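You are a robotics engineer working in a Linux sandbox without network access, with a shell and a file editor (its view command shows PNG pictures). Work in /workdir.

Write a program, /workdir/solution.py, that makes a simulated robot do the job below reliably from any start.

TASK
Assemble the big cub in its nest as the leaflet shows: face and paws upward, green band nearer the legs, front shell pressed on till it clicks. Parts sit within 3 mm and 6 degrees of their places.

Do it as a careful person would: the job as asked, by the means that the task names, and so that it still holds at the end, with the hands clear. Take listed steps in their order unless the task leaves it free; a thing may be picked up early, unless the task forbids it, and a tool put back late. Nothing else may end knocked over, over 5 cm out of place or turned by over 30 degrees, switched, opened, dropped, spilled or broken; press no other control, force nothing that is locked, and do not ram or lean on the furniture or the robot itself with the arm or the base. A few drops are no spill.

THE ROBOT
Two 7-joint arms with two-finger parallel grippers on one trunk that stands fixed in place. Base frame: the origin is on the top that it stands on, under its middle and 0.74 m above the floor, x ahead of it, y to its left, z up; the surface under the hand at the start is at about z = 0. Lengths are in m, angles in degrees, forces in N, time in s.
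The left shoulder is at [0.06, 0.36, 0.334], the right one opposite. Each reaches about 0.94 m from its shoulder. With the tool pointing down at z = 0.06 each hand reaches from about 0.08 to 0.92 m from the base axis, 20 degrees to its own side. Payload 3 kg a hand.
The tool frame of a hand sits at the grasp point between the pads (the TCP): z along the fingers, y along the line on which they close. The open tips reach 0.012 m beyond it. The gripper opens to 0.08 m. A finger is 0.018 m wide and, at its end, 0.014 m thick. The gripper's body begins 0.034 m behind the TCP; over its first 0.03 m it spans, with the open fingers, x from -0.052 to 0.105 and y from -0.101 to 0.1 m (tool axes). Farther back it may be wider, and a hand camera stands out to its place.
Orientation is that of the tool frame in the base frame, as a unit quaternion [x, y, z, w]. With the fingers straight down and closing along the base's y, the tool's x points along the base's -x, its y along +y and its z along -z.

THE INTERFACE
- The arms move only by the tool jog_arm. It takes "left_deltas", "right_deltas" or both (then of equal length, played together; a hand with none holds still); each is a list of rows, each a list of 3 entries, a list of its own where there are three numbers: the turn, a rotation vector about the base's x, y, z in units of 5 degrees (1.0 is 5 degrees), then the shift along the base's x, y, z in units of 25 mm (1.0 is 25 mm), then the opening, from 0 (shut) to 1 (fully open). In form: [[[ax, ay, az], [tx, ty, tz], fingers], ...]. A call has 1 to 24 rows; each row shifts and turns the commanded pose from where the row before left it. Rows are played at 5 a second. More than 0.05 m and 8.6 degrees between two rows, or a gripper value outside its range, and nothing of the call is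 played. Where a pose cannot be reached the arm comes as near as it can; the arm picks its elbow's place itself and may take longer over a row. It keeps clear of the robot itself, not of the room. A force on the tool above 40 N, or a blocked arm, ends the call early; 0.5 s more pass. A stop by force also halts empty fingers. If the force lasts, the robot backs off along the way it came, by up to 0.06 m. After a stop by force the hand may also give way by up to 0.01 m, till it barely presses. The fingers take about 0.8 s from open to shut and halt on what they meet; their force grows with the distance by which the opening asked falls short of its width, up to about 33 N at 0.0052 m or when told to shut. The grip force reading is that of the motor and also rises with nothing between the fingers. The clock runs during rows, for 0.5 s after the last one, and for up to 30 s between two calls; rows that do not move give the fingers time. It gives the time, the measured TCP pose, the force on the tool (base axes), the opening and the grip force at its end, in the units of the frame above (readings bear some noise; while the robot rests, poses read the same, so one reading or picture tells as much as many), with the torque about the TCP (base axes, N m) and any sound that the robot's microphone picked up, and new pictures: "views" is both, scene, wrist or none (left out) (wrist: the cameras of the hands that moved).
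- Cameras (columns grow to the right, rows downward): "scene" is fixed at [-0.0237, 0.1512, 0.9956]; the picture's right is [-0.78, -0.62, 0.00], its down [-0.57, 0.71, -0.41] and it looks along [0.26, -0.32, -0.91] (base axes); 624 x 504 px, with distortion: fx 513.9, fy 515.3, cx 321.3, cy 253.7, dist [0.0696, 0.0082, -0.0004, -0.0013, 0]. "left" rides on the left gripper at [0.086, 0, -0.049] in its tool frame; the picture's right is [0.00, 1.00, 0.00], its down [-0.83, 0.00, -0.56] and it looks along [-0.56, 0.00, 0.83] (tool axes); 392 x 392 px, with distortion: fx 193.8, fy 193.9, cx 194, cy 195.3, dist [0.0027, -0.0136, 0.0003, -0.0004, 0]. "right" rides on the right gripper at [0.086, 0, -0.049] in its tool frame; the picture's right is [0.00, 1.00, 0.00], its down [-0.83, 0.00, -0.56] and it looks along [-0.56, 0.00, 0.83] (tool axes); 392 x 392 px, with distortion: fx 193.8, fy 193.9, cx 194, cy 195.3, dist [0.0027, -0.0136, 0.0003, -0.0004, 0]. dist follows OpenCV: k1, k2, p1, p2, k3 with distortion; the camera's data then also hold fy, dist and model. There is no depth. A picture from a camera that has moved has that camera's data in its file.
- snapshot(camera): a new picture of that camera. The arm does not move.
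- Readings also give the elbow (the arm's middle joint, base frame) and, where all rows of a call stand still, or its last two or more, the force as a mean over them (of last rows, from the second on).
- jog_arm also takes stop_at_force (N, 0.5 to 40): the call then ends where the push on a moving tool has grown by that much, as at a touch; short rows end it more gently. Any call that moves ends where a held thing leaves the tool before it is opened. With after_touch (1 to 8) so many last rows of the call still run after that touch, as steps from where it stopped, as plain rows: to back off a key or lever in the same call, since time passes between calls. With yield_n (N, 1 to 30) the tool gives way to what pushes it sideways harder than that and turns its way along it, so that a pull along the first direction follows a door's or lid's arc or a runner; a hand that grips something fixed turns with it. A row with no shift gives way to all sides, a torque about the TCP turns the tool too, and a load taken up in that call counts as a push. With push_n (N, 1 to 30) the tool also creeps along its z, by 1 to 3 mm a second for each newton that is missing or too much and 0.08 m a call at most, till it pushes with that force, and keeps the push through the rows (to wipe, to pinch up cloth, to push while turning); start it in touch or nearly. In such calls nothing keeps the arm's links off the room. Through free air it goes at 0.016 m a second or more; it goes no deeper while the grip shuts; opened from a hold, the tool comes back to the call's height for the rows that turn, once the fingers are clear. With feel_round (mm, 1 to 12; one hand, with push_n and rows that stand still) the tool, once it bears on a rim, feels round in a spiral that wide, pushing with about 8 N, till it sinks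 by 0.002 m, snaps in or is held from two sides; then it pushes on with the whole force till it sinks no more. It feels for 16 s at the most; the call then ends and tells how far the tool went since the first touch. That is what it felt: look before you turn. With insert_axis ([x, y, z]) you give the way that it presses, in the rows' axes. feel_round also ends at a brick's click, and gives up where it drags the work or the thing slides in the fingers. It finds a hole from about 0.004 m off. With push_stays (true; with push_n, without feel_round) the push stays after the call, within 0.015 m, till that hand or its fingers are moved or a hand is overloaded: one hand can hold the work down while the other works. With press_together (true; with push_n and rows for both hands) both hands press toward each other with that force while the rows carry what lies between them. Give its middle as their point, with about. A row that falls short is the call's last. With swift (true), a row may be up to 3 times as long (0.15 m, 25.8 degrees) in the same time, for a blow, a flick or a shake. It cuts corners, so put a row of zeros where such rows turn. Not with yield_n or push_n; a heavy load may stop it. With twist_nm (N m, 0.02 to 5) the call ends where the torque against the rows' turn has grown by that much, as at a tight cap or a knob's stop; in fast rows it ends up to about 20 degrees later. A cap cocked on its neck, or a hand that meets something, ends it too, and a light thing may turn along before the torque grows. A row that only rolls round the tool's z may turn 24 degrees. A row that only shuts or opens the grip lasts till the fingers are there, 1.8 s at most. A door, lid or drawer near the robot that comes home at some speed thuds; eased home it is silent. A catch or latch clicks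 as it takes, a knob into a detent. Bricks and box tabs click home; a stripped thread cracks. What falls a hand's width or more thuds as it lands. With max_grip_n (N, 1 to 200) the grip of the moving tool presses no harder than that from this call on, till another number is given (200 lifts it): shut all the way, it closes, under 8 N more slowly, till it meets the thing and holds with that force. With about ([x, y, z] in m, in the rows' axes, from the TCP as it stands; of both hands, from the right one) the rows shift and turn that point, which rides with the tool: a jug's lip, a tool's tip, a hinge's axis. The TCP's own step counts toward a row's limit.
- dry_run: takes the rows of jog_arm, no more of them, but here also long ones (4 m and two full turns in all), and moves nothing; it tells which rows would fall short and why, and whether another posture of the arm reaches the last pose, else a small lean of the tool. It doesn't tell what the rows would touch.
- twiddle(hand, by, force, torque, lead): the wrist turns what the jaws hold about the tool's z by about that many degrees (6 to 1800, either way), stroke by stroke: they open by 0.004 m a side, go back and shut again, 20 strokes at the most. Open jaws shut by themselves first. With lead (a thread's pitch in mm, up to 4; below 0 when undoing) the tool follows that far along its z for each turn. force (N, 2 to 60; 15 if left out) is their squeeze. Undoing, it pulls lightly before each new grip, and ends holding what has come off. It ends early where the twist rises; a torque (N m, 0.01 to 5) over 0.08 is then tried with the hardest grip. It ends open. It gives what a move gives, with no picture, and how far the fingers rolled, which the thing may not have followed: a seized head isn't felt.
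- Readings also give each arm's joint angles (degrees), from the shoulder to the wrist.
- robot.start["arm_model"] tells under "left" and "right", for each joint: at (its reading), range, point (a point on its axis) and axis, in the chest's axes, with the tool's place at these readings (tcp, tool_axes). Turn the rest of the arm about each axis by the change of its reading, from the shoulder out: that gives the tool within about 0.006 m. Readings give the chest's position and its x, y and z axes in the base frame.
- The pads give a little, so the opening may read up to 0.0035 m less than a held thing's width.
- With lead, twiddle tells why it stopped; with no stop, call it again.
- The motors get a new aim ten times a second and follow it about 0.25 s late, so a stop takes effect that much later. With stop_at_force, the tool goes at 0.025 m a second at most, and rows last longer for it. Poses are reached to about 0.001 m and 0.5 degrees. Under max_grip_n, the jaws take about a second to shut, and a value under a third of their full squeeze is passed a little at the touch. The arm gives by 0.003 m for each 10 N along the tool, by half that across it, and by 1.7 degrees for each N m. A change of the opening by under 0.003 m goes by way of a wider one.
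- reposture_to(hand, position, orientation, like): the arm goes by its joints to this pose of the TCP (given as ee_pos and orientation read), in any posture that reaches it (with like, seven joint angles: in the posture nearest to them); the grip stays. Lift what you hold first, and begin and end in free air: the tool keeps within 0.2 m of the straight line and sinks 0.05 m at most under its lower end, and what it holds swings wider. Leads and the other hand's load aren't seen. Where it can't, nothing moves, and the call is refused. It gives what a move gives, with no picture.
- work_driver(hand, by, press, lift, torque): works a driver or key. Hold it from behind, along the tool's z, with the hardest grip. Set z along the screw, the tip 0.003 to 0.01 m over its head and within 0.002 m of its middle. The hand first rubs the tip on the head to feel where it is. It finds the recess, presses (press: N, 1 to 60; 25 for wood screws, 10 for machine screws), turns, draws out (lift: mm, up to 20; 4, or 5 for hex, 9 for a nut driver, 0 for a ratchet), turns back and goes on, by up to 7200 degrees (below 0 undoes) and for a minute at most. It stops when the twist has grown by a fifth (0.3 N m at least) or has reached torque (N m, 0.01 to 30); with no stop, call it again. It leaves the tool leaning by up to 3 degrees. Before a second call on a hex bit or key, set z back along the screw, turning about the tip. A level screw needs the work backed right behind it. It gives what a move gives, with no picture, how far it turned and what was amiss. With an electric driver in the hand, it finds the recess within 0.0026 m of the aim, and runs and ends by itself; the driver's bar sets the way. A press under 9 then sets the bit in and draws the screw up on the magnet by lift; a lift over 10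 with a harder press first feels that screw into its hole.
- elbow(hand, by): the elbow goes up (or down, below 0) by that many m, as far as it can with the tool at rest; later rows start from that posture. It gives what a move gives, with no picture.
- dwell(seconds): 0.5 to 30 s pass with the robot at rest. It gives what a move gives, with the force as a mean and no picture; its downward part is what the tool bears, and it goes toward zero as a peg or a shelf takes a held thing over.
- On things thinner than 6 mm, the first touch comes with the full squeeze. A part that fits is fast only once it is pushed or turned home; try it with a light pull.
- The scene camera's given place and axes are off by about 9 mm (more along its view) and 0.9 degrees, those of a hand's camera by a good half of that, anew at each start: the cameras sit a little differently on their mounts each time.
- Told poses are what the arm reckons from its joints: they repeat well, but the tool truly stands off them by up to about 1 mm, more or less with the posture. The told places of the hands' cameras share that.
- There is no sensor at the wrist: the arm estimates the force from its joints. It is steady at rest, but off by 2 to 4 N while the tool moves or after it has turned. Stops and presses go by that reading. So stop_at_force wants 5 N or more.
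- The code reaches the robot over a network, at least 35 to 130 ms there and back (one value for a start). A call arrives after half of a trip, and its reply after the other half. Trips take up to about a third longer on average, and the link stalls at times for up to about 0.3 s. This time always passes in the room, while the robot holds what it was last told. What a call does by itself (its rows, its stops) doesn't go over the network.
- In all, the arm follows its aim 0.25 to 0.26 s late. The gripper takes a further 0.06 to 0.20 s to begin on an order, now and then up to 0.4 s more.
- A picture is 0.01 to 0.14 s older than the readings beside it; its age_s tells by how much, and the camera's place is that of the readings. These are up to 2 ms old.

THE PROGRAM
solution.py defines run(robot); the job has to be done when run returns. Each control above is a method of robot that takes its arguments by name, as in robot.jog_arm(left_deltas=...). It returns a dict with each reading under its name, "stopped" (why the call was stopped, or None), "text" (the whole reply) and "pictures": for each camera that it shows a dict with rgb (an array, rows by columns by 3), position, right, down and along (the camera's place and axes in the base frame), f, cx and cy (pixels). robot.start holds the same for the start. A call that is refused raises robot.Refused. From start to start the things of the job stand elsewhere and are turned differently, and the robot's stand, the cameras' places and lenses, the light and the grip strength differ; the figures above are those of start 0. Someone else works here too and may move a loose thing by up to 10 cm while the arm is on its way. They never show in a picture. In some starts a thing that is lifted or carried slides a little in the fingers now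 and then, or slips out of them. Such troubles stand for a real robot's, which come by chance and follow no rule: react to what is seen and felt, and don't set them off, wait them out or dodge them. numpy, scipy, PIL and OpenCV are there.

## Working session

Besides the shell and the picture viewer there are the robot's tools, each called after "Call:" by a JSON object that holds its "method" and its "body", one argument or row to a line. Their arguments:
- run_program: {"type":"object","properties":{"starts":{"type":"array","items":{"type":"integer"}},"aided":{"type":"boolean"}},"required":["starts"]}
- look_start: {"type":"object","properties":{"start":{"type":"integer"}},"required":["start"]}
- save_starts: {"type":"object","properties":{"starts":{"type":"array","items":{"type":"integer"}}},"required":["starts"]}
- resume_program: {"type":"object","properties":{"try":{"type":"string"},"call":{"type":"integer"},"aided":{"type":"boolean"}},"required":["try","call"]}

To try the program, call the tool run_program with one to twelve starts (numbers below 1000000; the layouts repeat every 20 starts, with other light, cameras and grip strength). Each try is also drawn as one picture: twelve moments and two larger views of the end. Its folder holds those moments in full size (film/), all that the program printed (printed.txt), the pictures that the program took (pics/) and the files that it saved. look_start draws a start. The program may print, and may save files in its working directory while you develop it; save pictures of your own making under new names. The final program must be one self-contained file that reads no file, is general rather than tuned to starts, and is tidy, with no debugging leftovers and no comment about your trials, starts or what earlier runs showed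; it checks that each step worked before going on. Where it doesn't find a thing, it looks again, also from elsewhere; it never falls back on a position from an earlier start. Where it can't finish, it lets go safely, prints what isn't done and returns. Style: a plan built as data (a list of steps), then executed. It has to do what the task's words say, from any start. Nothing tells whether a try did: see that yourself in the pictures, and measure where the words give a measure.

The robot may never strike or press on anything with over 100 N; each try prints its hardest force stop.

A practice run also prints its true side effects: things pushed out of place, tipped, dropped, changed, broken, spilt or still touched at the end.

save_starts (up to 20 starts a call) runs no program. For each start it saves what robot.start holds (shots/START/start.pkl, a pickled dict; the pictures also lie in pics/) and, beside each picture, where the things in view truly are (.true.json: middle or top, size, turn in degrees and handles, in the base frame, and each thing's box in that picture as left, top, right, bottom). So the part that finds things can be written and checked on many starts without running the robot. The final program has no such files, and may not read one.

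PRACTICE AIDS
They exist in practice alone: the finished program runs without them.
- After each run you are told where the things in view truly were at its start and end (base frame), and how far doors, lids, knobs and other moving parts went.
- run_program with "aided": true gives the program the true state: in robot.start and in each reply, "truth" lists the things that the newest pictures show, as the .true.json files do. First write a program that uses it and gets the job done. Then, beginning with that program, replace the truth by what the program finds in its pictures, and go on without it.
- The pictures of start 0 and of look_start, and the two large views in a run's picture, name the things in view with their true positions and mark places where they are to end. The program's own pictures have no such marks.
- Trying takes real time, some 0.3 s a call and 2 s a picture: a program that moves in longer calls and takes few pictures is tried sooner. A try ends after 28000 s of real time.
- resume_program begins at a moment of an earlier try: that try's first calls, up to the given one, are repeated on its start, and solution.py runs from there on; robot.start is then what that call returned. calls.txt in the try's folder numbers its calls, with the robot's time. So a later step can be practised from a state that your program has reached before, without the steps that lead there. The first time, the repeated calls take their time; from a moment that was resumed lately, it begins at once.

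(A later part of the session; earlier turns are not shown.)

```bash
cd /workdir; cat dev/room.py dev/hands.py
```

```text
from kin import *
from shapes import *


class Trouble(Exception):
    """Something did not go as it should; the step may be tried again."""


class Room:
    """What the arms must keep off: the table, boxes (pose, low corner, high corner) and clouds of points."""

    def __init__(self):
        self.boxes = {"side wall": (np.eye(4), (-1, 0.56, -1), (2, 2, 2)),
                      "other work": (np.eye(4), (-1, -2, -1), (2, -0.45, 0.1)),
                      "parts not seen yet": (np.eye(4), (-1, -2, -1), (2, 2, 0.05))}
        self.clouds = {}
        self.set_leaflet(shift(0.29), 2.0)

    def set_leaflet(self, place, half_width):
        """The leaflet, by the middle of its lower edge, and what stands behind and beside it."""
        edge = place[0, 3]
        self.boxes.update({"leaflet": (place @ turn("y", LEAFLET_LEAN), (0, -half_width, 0), (0.1, half_width, 0.315)),
                           "other leaflet": (shift(edge - 0.02) @ turn("y", LEAFLET_LEAN), (0, -2, 0), (0.3, -0.36, 0.315)),
                           "shelves": (np.eye(4), (edge + 0.13, -2, 0.34), (2, 2, 2)),
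                           "back wall": (np.eye(4), (edge + 0.23, -2, -1), (2, 2, 2))})

    def survey(self, without=(), floor=0.0):
        """A function that tells, for sets of balls, how near each set comes to anything but the named things."""
        boxes = [(inv(m), low, high) for name, (m, low, high) in self.boxes.items() if name not in without]
        clouds = [cloud for name, cloud in self.clouds.items() if name not in without]
        tree = cKDTree(np.concatenate(clouds + [[(0, 0, -1)]]))

        def gap(centres, radii):
            gaps = np.minimum.reduce([centres[..., 2] - floor] + [box_gap(apply(m, centres), *size) for m, *size in boxes])
            low = centres[..., 2] - radii < tree.maxes[2] + 0.02
            gaps[low] = np.minimum(gaps[low], tree.query(centres[low], distance_upper_bound=0.08)[0])
            return (gaps - radii).min(-1)
        return gap


LEVERS = np.radians([0.55, 0.55, 0.4, 0.45, 0.25, 0.25, 0.11])  # how far a degree of each joint moves the hand


def between(a, b, step):
    count = int(np.abs(b - a) @ LEVERS / step) + 2
    return np.linspace(a, b, count)


def find_route(linkage, slack, start, goal, keep_low, rng):
    """Postures that lead from start to goal by straight, clear moves of the joints."""
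    ends = np.array([start, goal])
    tools, least = linkage.tool(ends), np.minimum(slack(ends) - 0.001, 0)
    mixes = np.repeat([0, 0.25, 0.5, 0.75, 1], 6)
    seeds = start + mixes[:, None] * (goal - start)
    targets = linkage.tool(seeds)
    upright = np.array([flat(m[0, 3], m[1, 3], yaw_of(m @ DOWN)) @ DOWN for m in targets])
    targets[6:-6] = upright[6:-6]
    targets[:, 2, 3] = np.interp(mixes, (0, 1), tools[:, 2, 3]) + np.tile([0.0, 0.02, 0.04, 0.08, 0.16, 0.28], 5)
    nodes, verdicts = ends, {}
    for count in (60, 200, 400, 0):
        found, reached = linkage.solve(targets, seeds, 15)
        found = found[reached]
        nodes = np.concatenate([nodes, found[slack(found) > 0]]) if len(found) else nodes
        lengths = (np.abs(nodes[:, None] - nodes) / ([1] * 6 + [2])).max(2) + 0.1 * np.abs(nodes[:, None] - nodes).sum(2)
        heights = linkage.tool(nodes)[:, 2, 3]
        costs = (lengths + 15) * (1 + (heights[:, None] + heights) * (10 if keep_low else 0.5))
        for _ in range(150):
            for (i, j), clear in verdicts.items():
                costs[i, j] = costs[j, i] = costs[i, j] if clear else 0
            before = dijkstra(costs, indices=0, return_predecessors=True)[1]
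            if before[1] < 0:
                break
            path = [1]
            while path[0] != 0:
                path.insert(0, before[path[0]])
            for i, j in zip(path, path[1:]):
                if (i, j) not in verdicts:
                    line = between(nodes[i], nodes[j], 0.012)
                    away = np.abs(line[:, None] - ends) @ LEVERS
                    allowed = (least * np.clip(1.5 - away / 0.06, 0, 1)).min(1)
                    verdicts[i, j] = verdicts[j, i] = bool((slack(line[2::5]) >= allowed[2::5]).all()
                                                           if len(line) > 9 else True) and (slack(line) >= allowed).all()
                if not verdicts[i, j]:
                    break
            else:
                return nodes[path]
        seeds = start + rng.uniform(0, 1, (count, 1)) * (goal - start) + rng.normal(0, count ** 0.5 * 2, (count, 7))
        seeds = np.clip(seeds, *linkage.limits.T)
        targets = np.array([flat(np.clip(m[0, 3], 0.05, 0.35), m[1, 3], yaw_of(m @ DOWN), rng.uniform(0.08, 0.5)) @ DOWN
                            for m in linkage.tool(seeds)]) if count else None
    raise Trouble("found no clear route for the arm")
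from room import *


# ---------------------------------------------------------------- the hands

def white_balance(rgb):
    """Gains that give the table its usual colour."""
    gains = np.ones(3)
    for _ in range(2):
        r, g, b = np.moveaxis(rgb * gains, 2, 0)
        table = (b > 1.25 * r) & (g > 30)
        gains = COLOURS[TABLE] / np.median(rgb[table], 0) if table.any() else gains
    return gains.astype(np.float32)


class Look(Picture):
    """A picture from a hand's camera, with what the hand itself hides in it."""

    def __init__(self, data, hand):
        super().__init__(data)
        self.hand, self.tool = hand, self.told @ inv(MOUNT)
        self.fingers = [(finger_shape(hand.read("opening")), self.tool)]
        if hand.balance is None:
            hand.balance = white_balance(self.rgb)
        self.rgb *= hand.balance

    @property
    def eye(self):
        return self.told @ self.hand.correction

    def read_at(self, image, points):
        """An image's values where points of the room show in it; 0 beyond its border."""
        pixels = np.rint(self.project(apply(inv(self.eye), points))).astype(int)
        x, y = np.moveaxis(np.clip(pixels, -1, self.size) + 1, -1, 0)
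        return np.pad(image, 1)[y, x]

    def point_at(self, pixel, height):
        ray = self.eye[:3, :3] @ self.rays(pixel)
        return self.eye[:3, 3] + ray * (height - self.eye[2, 3]) / min(ray[2], -1e-3)

    def paints(self, items=()):
        """The colour that each pixel has if only the fingers and these shapes are on the table."""
        items = [(shape, inv(self.eye) @ place) for shape, place in [*items, *self.fingers]]
        return Drawing(self, items, (np.zeros(2), self.size - 1), 1).paint


class Hand:
    """One arm: where it is, where it may go, and its moves."""

    CLEAR = 0.008  # the room that a moving hand leaves round itself

    def __init__(self, robot, side, readings, room):
        self.robot, self.side, self.readings, self.room = robot, side, readings, room
        self.linkage = Linkage(robot.start, side)
        self.other = None
        self.aim, self.opening = self.tool, FULL_OPENING  # as last ordered
        self.correction = np.eye(4)  # from the camera's told pose to its true one
        self.balance = None
        self.heard = ""  # all sounds since this was last cleared
        self.load = np.zeros((0, 3))  # points of what it holds, in the tool frame
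        self.rng = np.random.default_rng(0)
        self.home = shift(0.3, 0.36 if side == "left" else -0.36, 0.5) @ DOWN
        self.home_posture = self.linkage.solve(self.home, [0, -55, 0, 140, 0, 95, 0])[0][0]

    def read(self, name):
        return np.array(self.readings[f"{self.side}_{name}"])

    @property
    def tool(self):
        return pose(Rotation.from_quat(self.read("orientation")).as_matrix(), self.read("ee_pos"))

    @property
    def posture(self):
        return self.read("joint angles")

    def call(self, control, **arguments):
        try:
            reply = getattr(self.robot, control)(**arguments)
        except self.robot.Refused as refusal:
            raise Trouble(f"the robot refused {control}: {refusal}") from refusal
        self.readings.update(reply)
        self.heard += str(reply.get("heard") or "")
        return reply

    def look(self):
        return Look(self.call("snapshot", camera=self.side)["pictures"][self.side], self)

    # -- where it may go

    def tool_slack(self, gap, tools, opening, load, margin):
        """How much more room than they need the hand, the fingers and the load have at these tool poses."""
        fingers = np.concatenate([FINGER_BALLS * (1, side, 1, 1) + (0, side * opening / 2, 0, 0) for side in (1, -1)])
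        small = np.concatenate([fingers, np.c_[load, 0 * load[:, 0]]])
        centres, palm = apply(tools, small[:, :3]), apply(tools, HAND_BALLS[:, :3])
        feet = np.concatenate([self.linkage.foot, self.other.linkage.foot])
        whole, radii = np.concatenate([centres, palm], 1), np.r_[small[:, 3], HAND_BALLS[:, 3]]
        return np.minimum.reduce([gap(centres, small[:, 3]) - margin, gap(palm, HAND_BALLS[:, 3]) - 0.005,
                                  (mast_gap(whole) - radii).min(1),
                                  ball_gaps(whole, radii, feet[:, :3], feet[:, 3]) - FOOT_ROOM])

    def arm_slack(self, gap, postures, other_posture):
        """The same for the arm's links, and the tool's poses."""
        tools, balls = self.linkage.body(postures)
        links = (self.linkage.link >= 2) & (self.linkage.link < 7)
        return np.minimum(gap(balls[:, links], self.linkage.radii[links]) - 0.012,
                          self.linkage.own_gap(balls, self.other.linkage, other_posture)), tools

    def follow(self, gap, chains, seeds):
        """For chains of tool poses, each begun near its seed: the first posture, its cost and the least slack."""
        kin, cost, least, first = self.linkage, 0, 1, None
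        for k in range(chains.shape[1]):
            found, reached = kin.solve(chains[:, k], seeds, 12 if k else 25)
            slack = np.where(reached, self.arm_slack(gap, found, self.other.home_posture)[0], -1)
            spare = np.minimum(found - kin.limits[:, 0], kin.limits[:, 1] - found)
            own = 1500 * np.maximum(0.045 - slack, 0) + 2 * np.maximum((10, 10, 10, 6, 10, 10, 12) - spare, 0).sum(1)
            own += np.maximum(np.abs(found - seeds).max(1) - 20, 0) if k else 0
            cost, least = cost + own / chains.shape[1], np.minimum(least, slack)
            seeds, first = found, found if first is None else first
        return first, cost + 0.2 * np.abs(first[:, [2, 4]]).sum(1) + 0.01 * np.abs(first - self.posture).sum(1), least

    def postures_for(self, chains):
        """For each chain of tool poses the best posture to begin it in, and its cost (infinite where none will do)."""
        chains, tries, kin, gap = np.array(chains), 24, self.linkage, self.room.survey()
        reach = chains[:, 0, :2, 3] - kin.pivots[0, :2]
        seeds = np.tile([0.0, 10, 0, 150, 0, 25, 0], (len(chains), tries, 1))
        seeds[..., 2] = np.r_[0, 0, self.rng.uniform(-80, 80, tries - 2)]
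        seeds[..., 0] = np.degrees(np.arctan2(reach[:, 1:], reach[:, :1])) * kin.axes[0, 2] - seeds[..., 2]
        seeds[..., 4] = np.r_[[0] * 14, self.rng.uniform(-160, 160, tries - 14)]
        seeds[..., 6] = np.tile([-130, 40], tries // 2)
        rows = np.arange(len(chains))[:, None]
        for scatter in (20, 8, 0):
            first, cost, least = self.follow(gap, np.repeat(chains, tries, 0), seeds.reshape(-1, 7))
            first, cost = first.reshape(-1, tries, 7), (cost + 1000 * (least <= 0)).reshape(-1, tries)
            best = np.argsort(cost, 1)[:, :4]
            seeds = np.tile(first[rows, best], (1, tries // 4, 1))
            seeds[:, 4:] += self.rng.normal(0, scatter, seeds[:, 4:].shape)
        return seeds[:, 0], np.where(cost.min(1) < 1000, cost.min(1), np.inf)

    # -- moves

    def travel(self, aim, posture):
        """Goes through free air, by a planned route, to a tool pose in the given posture."""
        gap = self.room.survey(floor=0.03)

        def slack(postures):
            links, tools = self.arm_slack(gap, postures, self.other.posture)
            return np.minimum(links - 0.02, self.tool_slack(gap, tools, float(self.read("opening")), self.load, self.CLEAR))

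        route = find_route(self.linkage, slack, self.posture, posture, len(self.load) > 0, self.rng)
        stops = [stop for a, b in zip(route, route[1:]) for stop in np.linspace(
            a, b, int((np.abs(b - a) / ([45] * 6 + [200])).max()) + 2)[1:]]
        for stop, tool in zip(stops, [*self.linkage.tool(stops)[:-1], aim]):
            reply = self.call("reposture_to", hand=self.side, position=tool[:3, 3].tolist(), like=stop.tolist(),
                              orientation=Rotation.from_matrix(tool[:3, :3]).as_quat().tolist())
            self.aim = self.tool if reply["stopped"] else tool
            if reply["stopped"] or np.abs(self.posture - stop).max() > 12:
                raise Trouble(f"the {self.side} arm left its route: {reply['stopped']}")

    def go(self, aims, extra_costs=0):
        """Travels to the cheapest of some tool poses that it can get to."""
        aims, gap = np.array(aims), self.room.survey()
        free = self.tool_slack(gap, aims, self.opening, self.load, self.CLEAR) > 0
        if free.any():
            postures, costs = self.postures_for(aims[free, None])
            costs = costs + np.broadcast_to(extra_costs, free.shape)[free]
            for best in np.argsort(costs)[:min(3, np.isfinite(costs).sum())]:
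                try:
                    return self.travel(aims[free][best], postures[best])
                except Trouble as trouble:
                    print(trouble)
        raise Trouble(f"the {self.side} hand could not get where it should")

    @property
    def parked(self):
        return np.linalg.norm(self.tool[:3, 3] - self.home[:3, 3]) < 0.07

    def park(self):
        if not self.parked:
            self.go([shift(x, 0, z) @ self.home for x, z in ((0, 0), (-0.02, 0.04), (0.03, -0.04))], (0, 50, 50))

    def gaze(self, eye, target, opening=0.0):
        """A picture taken from one point towards another."""
        along = np.subtract(target, eye) / np.linalg.norm(np.subtract(target, eye))
        right = np.cross((1, 0, 0), along)
        right /= np.linalg.norm(right)
        camera = pose(np.stack([right, np.cross(along, right), along], 1), eye)
        rolls = np.array([0, 25, -25, 55, -55, 90, -90, 135, -135, 180])
        self.other.park()
        if opening != self.opening:
            self.glide(opening=opening)
        self.go([camera @ turn("z", roll) @ inv(MOUNT) for roll in rolls], 0.5 * np.abs(rolls))
        self.glide()
        return self.look()

    def rows(self, aim, step):
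        offset = aim[:3, 3] - self.aim[:3, 3]
        spin = Rotation.from_matrix(aim[:3, :3] @ self.aim[:3, :3].T).as_rotvec(degrees=True)
        count = min(int(max(np.linalg.norm(offset) / step, np.linalg.norm(spin) / 6)) + 1, 20)
        return [[(spin / 5 / count).tolist(), (offset / 0.025 / count).tolist(), self.opening / FULL_OPENING]] * count

    def glide(self, aim=None, opening=None, step=0.015, rest=0, **options):
        """A short straight move, then some rows at rest. Tells why it was stopped, if it was."""
        aim = self.aim if aim is None else aim
        self.opening = self.opening if opening is None else float(min(opening, FULL_OPENING))
        rows = self.rows(aim, step) + self.rows(self.aim, step) * rest
        stopped = self.call("jog_arm", **{f"{self.side}_deltas": rows}, views="none", **options)["stopped"]
        self.aim = self.tool if stopped else aim
        return stopped
```

```bash
cd /workdir; cat dev/see.py dev/find.py
```

```text
from hands import *


# ---------------------------------------------------------------- fitting shapes to pictures

TRUST = np.ones((OTHER + 1, OTHER + 1))  # how much an edge between two colours counts
for pair, trust in (((BORE, TABLE), 0), ((BORE, PLATE), 0), ((BORE, MARK), 0), ((PLATE, TABLE), 0), ((CREAM, MARK), 0),
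                    ((RIM, MARK), 0), ((RIM, CREAM), 0.3), ((PURPLE, CREAM), 0.3), ((PURPLE, TABLE), 0.3)):
    TRUST[pair] = TRUST[pair[::-1]] = trust
JITTER = np.diag([0.15 * MM] * 3 + [0.0007] * 3 + [0.08]) ** 2  # of one picture: shift, turn and bloom (pixels)


def spreads(along, across, up, roll, pitch, yaw):
    """How far a guess may be off in its own frame, given in mm and degrees."""
    return np.r_[np.array([along, across, up]) * MM, np.radians([roll, pitch, yaw])]


def compare(look, shape, place, others, reach):
    """Normal equations for the twist, in the camera's frame, that lays a shape's outline on the picture's edges.

    Also gives how much of the outline is to be seen and how much of it lies on an edge, in pixels."""
    view = inv(look.eye)
    items = [(s, view @ m) for s, m in [(shape, place), *others, *look.fingers]]
    edge = Drawing(look, items, look.window(apply(items[0][1], shape.points), 8), 3).outline([0], 1.5)
    trust = TRUST[edge["inner"], edge["outer"]]
    if not trust.any():
        return np.zeros((6, 6)), np.zeros(6), np.zeros(2)
    at, inner, outer, normal = (edge[k][trust > 0] for k in ("place", "inner", "outer", "normal"))
    offset, strength = find_edges(look, look.project(at), normal, inner, outer, reach)
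    bloom = np.sign(COLOURS[inner].sum(1) - COLOURS[outer].sum(1))
    normal = normal * look.focal
    slope = np.c_[normal, -(normal * at[:, :2]).sum(1) / at[:, 2]] / at[:, 2:]
    jacobian, error, trust = np.c_[slope, np.cross(at, slope), bloom], offset - 0.12 * bloom, trust[trust > 0]
    weight = trust * np.clip(strength / 15, 0, 1) / (1 + (error / (0.2 * reach)) ** 2) / 0.36
    normals = jacobian.T @ (jacobian * weight[:, None])
    soften = np.linalg.inv(np.eye(7) + normals @ JITTER)
    return ((soften @ normals)[:6, :6], (soften @ jacobian.T @ (weight * error))[:6],
            np.array([trust.sum(), trust @ ((np.abs(error) < 0.8) & (strength > 4))]))


class Fit:
    """The pose in which a shape best explains a picture. The spread is taken about a frame of the shape."""

    def __init__(self, look, shape, guess, spread, others=(), reach=3.0, about=np.eye(4)):
        scaled = carried(inv(about)) / np.asarray(spread)[:, None]
        self.place, prior = guess, scaled.T @ scaled
        for reach in np.geomspace(reach, 1.5, int(2.5 + 2.5 * np.log(reach))):
            normals, pull, counts = compare(look, shape, self.place, others, reach)
            carry = carried(inv(look.eye) @ self.place)
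            pull = carry.T @ pull - prior @ untwist(inv(guess) @ self.place)
            self.place = self.place @ twist(np.linalg.solve(prior + carry.T @ normals @ carry, pull))
        self.seen, self.match = counts[0], counts[1] / (counts[0] + 10)


def best_fit(enough, fits):
    """The first of some fits whose match is good enough, or else the best."""
    best = None
    for fit in fits:
        best = fit if best is None or fit.match > best.match else best
        if best.match > enough:
            break
    return best


def calibrate(hand, sightings):
    """From pictures of the nest, each with the pose fitted to it: how the hand's camera truly sits, and the nest."""
    views = [(look, inv(look.eye) @ place, *compare(look, NEST, place, (), 1.5)[:2])
             for look, place in sightings]
    prior = np.diag(np.r_[spreads(5, 5, 12, 0.7, 0.7, 0.7), spreads(50, 50, 0.01, 0.01, 0.01, 20)] ** -2.0)
    guess = nest = level(sightings[-1][1])
    for _ in range(4):
        normals, pull = prior.copy(), -prior @ np.r_[untwist(hand.correction), untwist(inv(guess) @ nest)]
        for look, fitted, a, b in views:
            expected = inv(look.eye) @ nest
            carry = np.c_[-np.eye(6), carried(expected)]
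            normals += carry.T @ a @ carry
            pull += carry.T @ (b + a @ untwist(fitted @ inv(expected)))
        step = np.linalg.solve(normals, pull)
        hand.correction, nest = hand.correction @ twist(step[:6]), nest @ twist(step[6:])
    return nest
from see import *


# ---------------------------------------------------------------- finding things in pictures

def ramp(values, low, high):
    return np.clip((values - low) / (high - low), 0, 1)


def widen(image, pixels):
    return cv2.dilate(image.astype(np.float32), np.ones((2 * pixels + 1,) * 2))


def hues(look):
    """For each pixel: how warm, how green and how bright it is."""
    r, g, b = np.moveaxis(np.maximum(cv2.GaussianBlur(look.rgb, (0, 0), 0.6), 0) + 3, 2, 0)
    return (r - b) / (r + b), (2 * g - r - b) / (2 * g + r + b), (r + g + b) / 3


def find_leaflet(looks):
    """The middle of the leaflet's lower edge, as a pose; None if there is no such edge."""
    maps = []
    for look in looks:
        warm, _, bright = hues(look)
        paper = ramp(warm, -0.15, -0.05) * ramp(bright, 70, 100)
        maps.append((paper - ramp(warm, -0.12, -0.2)) * (look.paints() == TABLE))
    along, up = np.linspace(-0.2, 0.2, 21), np.linspace(0.01, 0.12, 6)
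    best, grids = np.array([0.42, 0.03, 0]), ((0.2, 0.3, 24), (0.02, 0.03, 3))
    for span, margins in zip(grids, ((0.012,), (0.003, 0.006))):
        pairs = [[(0, y, m * side) for y in along] + [(0, e * (0.21 - m * side), z) for e in (1, -1) for z in up]
                 for side in (1, -1) for m in margins]
        points = apply(turn("y", LEAFLET_LEAN), np.concatenate(pairs))
        tries = best + np.mgrid[-1:1:41j, -1:1:31j, -1:1:13j].reshape(3, -1).T * span
        seen = apply(np.array([turn("z", yaw) for yaw in tries[:13, 2]]), points) + (tries[::13] * (1, 1, 0))[:, None, None]
        score = sum(look.read_at(m, seen.reshape(-1, 3)).reshape(len(tries), 2, -1).mean(2) @ (1, -1)
                    for look, m in zip(looks, maps))
        best = tries[score.argmax()]
    return flat(*best) if score.max() > 0.25 * len(looks) else None


def find_nest(look):
    """The nest as one picture shows it, by the marks on its top; None if it doesn't."""
    cell, half = 0.003, 150
    grid = np.dstack([*(np.mgrid[-half:half, -half:half] * cell), np.full((2 * half, 2 * half), NEST_TOP * MM)])
    plate = np.mgrid[-24:31, -25:26].transpose(1, 2, 0) * cell / MM
    marks = np.any([np.linalg.norm((plate - (x, y)) @ turn("z", yaw)[:2, :2] / (a, b), axis=2) < 1
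                    for x, y, a, b, yaw in MARKS], 0)
    pattern = np.where(marks, 1 / marks.sum(), -1 / (~marks).sum()).astype(np.float32)
    warm, _, bright = hues(look)
    light = ((2 * ramp(bright, 90, 150) - 1) * ramp(warm, -0.2, -0.1) * (look.paints() == TABLE)).astype(np.float32)
    tries = []
    for yaw in range(0, 360, 6):
        frame = flat(0.25, 0, yaw)
        score = cv2.matchTemplate(look.read_at(light, apply(frame, grid)), pattern, cv2.TM_CCORR)
        i, j = np.unravel_index(score.argmax(), score.shape)
        tries.append((score[i, j], frame @ shift((i - half + 24) * cell, (j - half + 25) * cell)))
    guess = max(tries, key=lambda t: t[0])[1]
    fit = Fit(look, NEST, guess, spreads(15, 15, 20, 1, 1, 5), reach=12)
    return fit.place if fit.match > 0.75 else None


# What each colour shows: a part, green, purple and tan.
SIGNS = np.zeros((OTHER + 1, 4), np.float32)
SIGNS[[CREAM, RIM, TAN, BROWN, GREEN, PURPLE], 0] = SIGNS[GREEN, 1] = SIGNS[PURPLE, 2] = SIGNS[TAN, 3] = 1


class Part:
    """A part where it was last seen; its doubt is the size of a pixel there."""

    def __init__(self, kind, place, doubt=0.0):
        self.kind, self.place, self.doubt = kind, place, doubt

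    @property
    def bulk(self):
        return apply(self.place, self.kind.bulk)

    @property
    def item(self):
        return self.kind.shape, self.place


def lying(kind, spot, floor, yaw, rest, doubt):
    """A part that rests on a floor with its middle over a spot."""
    return Part(kind, flat(*spot[:2], yaw, floor) @ shift(*-apply(rest, kind.bulk)[:2]) @ rest, doubt)


class Finder:
    """Finds the loose parts in a picture. Known are the shapes and poses of what else may show in it."""

    def __init__(self, look, known, floor_at, expected=()):
        self.look, self.known, self.floor_at, self.expected = look, known, floor_at, expected
        warm, green, bright = hues(look)
        self.warm, paints = warm, look.paints(known)
        cream = ramp(cv2.GaussianBlur(warm, (0, 0), 0.8), 0.055, 0.085) * ramp(bright, 40, 70)
        glare = widen(cream, 10) * ramp(bright, 100, 130) * (1 - widen(paints == MARK, 3))
        colours = [ramp(green, 0.07, 0.13) * ramp(bright, 20, 35), ramp(-green, 0.05, 0.13) * ramp(bright, 25, 45)]
        part = np.maximum.reduce([np.maximum(widen(cream, 1), glare) * ramp(warm, -0.13, 0.02), *colours])
        part = cv2.morphologyEx(part, cv2.MORPH_CLOSE, np.ones((3, 3)), iterations=2)
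        self.signs = np.dstack([part, *colours, ramp(warm, 0.16, 0.25) * part]).astype(np.float32)
        self.open = np.isin(paints, (TABLE, PLATE, MARK))
        self.bare = ((warm < -0.17) & (green < 0.1) & (paints == TABLE)) | (np.isin(paints, (PLATE, MARK)) & (part < 0.2))

    def parts(self):
        look, found = self.look, []
        left = ((self.signs[..., 0] > 0.5) & self.open).astype(np.uint8)
        rays = look.rays(np.dstack(np.indices(left.shape)[::-1])) @ look.eye[:3, :3].T
        depth = (look.eye[2, 3] - 0.012) / np.maximum(-rays[..., 2], 1e-3)
        spots, size = look.eye[:3, 3] + rays * depth[..., None], depth / look.focal[0]
        left[(np.linalg.norm(rays, axis=2) > -2.5 * rays[..., 2]) | (np.abs(spots[..., 1]) > 0.55)] = 0
        for _ in range(60):
            girth = cv2.distanceTransform(left, cv2.DIST_L2, 5) * size
            y, x = (int(k) for k in np.unravel_index(girth.argmax(), girth.shape))
            if girth[y, x] < 0.0055:
                break
            around = cv2.circle(0 * left, (x, y), int((girth[y, x] + 0.012) / size[y, x]), 1, 2) > 0
            part = self.identify((x, y), girth[y, x]) if self.bare[around].mean() > 0.3 else None
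            cv2.circle(left, (x, y), int((girth[y, x] + 0.004) / size[y, x]), 0, -1)
            if part is not None:
                found.append(part)
                covered = look.paints([part.item]) != TABLE
                self.open &= ~covered
                left[widen(covered, 2) > 0] = 0
        return found

    def identify(self, pixel, girth):
        """The part, and its pose, that best explains the patch round a pixel; None if none does."""
        look = self.look
        floor = self.floor_at(look.point_at(pixel, 0.03))
        spot = look.point_at(pixel, floor + 0.012)
        size = apply(inv(look.eye), spot)[2] / look.focal[0]
        slide = int(0.012 / size) + 1
        gains = np.pad((2 * self.signs - 1) * self.open[..., None], [(slide, slide)] * 2 + [(0, 0)])
        ways = []
        for kind in (kind for kind in KINDS.values() if kind.girth[0] < girth < kind.girth[1]):
            scores = [self.overlay(gains, slide, lying(kind, spot, floor, 15 * k, kind.rests[0], size))[0]
                      for k in range(24)]
            best = int(np.argmax(scores))
            ways += [(kind, 15 * k) for k in (best, max(range(best + 11, best + 14), key=lambda k: scores[k % 24]))]
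        found = [self.refine(Part(old.kind, old.place, size)) for old in self.expected
                 if np.linalg.norm(old.bulk - spot) < 0.025]
        score, part = 0, None
        for rests in (slice(0, 1), slice(1, None)):
            tries = [self.overlay(gains, slide, lying(kind, spot, floor, yaw, rest, size))
                     for kind, yaw in ways for rest in kind.rests[rests]]
            found += [self.refine(self.overlay(gains, slide, part)[1]) for score, part in tries
                      if score > 0.75 * max(t[0] for t in tries)]
            score, sure, part = max(found, key=lambda t: t[0], default=(0, False, None))
            if sure:
                break
        if score > 0 and not sure:
            upright = lying(part.kind, part.bulk, floor, yaw_of(part.place), part.kind.rests[0], size)
            part = max((score, sure, part), self.refine(upright), key=lambda t: t[0])[2]
        return part if score > 0 else None

    def signs_of(self, part, scale):
        shape, view = part.kind.shape, inv(self.look.eye) @ part.place
        drawing = Drawing(self.look, [(shape, view)], self.look.window(apply(view, shape.sketch), 4), scale)
        return drawing.origin.astype(int), SIGNS[drawing.paint]

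    def overlay(self, gains, slide, part):
        """Slides a part to where it fits the colours best, and tells how well it does."""
        (x, y), signs = self.signs_of(part, 1)
        score = cv2.matchTemplate(gains[y:y + signs.shape[0] + 2 * slide, x:x + signs.shape[1] + 2 * slide], signs,
                                  cv2.TM_CCORR)
        dy, dx = np.unravel_index(cv2.GaussianBlur(score, (0, 0), slide / 8).argmax(), score.shape)
        pixel = self.look.project(apply(inv(self.look.eye), part.bulk)) + (dx - slide, dy - slide)
        part.place = shift(*self.look.point_at(pixel, part.bulk[2]) - part.bulk) @ part.place
        return score.max(), part

    def refine(self, part):
        """Lays a part's outline on the edges. Gives how much it explains (0 if it doesn't fit), if that is sure, and it."""
        about, upright = pose(part.place[:3, :3].T, part.kind.bulk), tilt_of(part.place) < 10
        spread = spreads(4, 4, 0.4, 0.5, 0.5, 10) if upright else spreads(4, 4, 1.5, 5, 5, 10)
        for _ in range(3):
            fit = Fit(self.look, part.kind.shape, part.place, spread, self.known, np.clip(0.004 / part.doubt, 2.5, 10),
                      about)
            step = (apply(fit.place, part.kind.bulk) - part.bulk) * (1, 1, 0)
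            spin = turn("z", yaw_of(fit.place @ inv(part.place)))
            part.place = shift(*part.bulk + step) @ spin @ shift(*-part.bulk) @ part.place
            if not 0.3 < fit.match < 0.8 or np.linalg.norm(step) < 0.5 * part.doubt:
                break
        part.place = fit.place
        (x, y), signs = self.signs_of(part, 2)
        signs = cv2.GaussianBlur(signs, (0, 0), 1.4)[::2, ::2]
        window = np.s_[y:y + signs.shape[0], x:x + signs.shape[1]]
        shown = signs * self.open[window][..., None]
        score = ((2 * self.signs[window] - signs) * shown).sum((0, 1)) @ (1, 2, 2, 1)
        whole = shown[..., 0].sum() / (signs[..., 0].sum() + 1e-6)
        part.doubt /= (whole * fit.match) ** 2 + 1e-6
        good = score > 0.7 * (signs * shown).sum() and fit.match > 0.55 and whole > (0.7 if upright else 0.92)
        likely = 1 if upright else 0.88
        paw, skin = (shown[..., 3] > 0.5), (shown[..., 0] > 0.95)
        if part.kind is ARM and paw.sum() > 6:
            contrast = np.percentile(self.warm[window][paw], 70) - np.median(self.warm[window][skin | paw])
            likely *= 0.8 + 0.3 * ramp(contrast, 0.015, 0.04)
        return score * (0.5 + fit.match) * good * likely, good and fit.match > 0.8 and likely >= 1, part
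```

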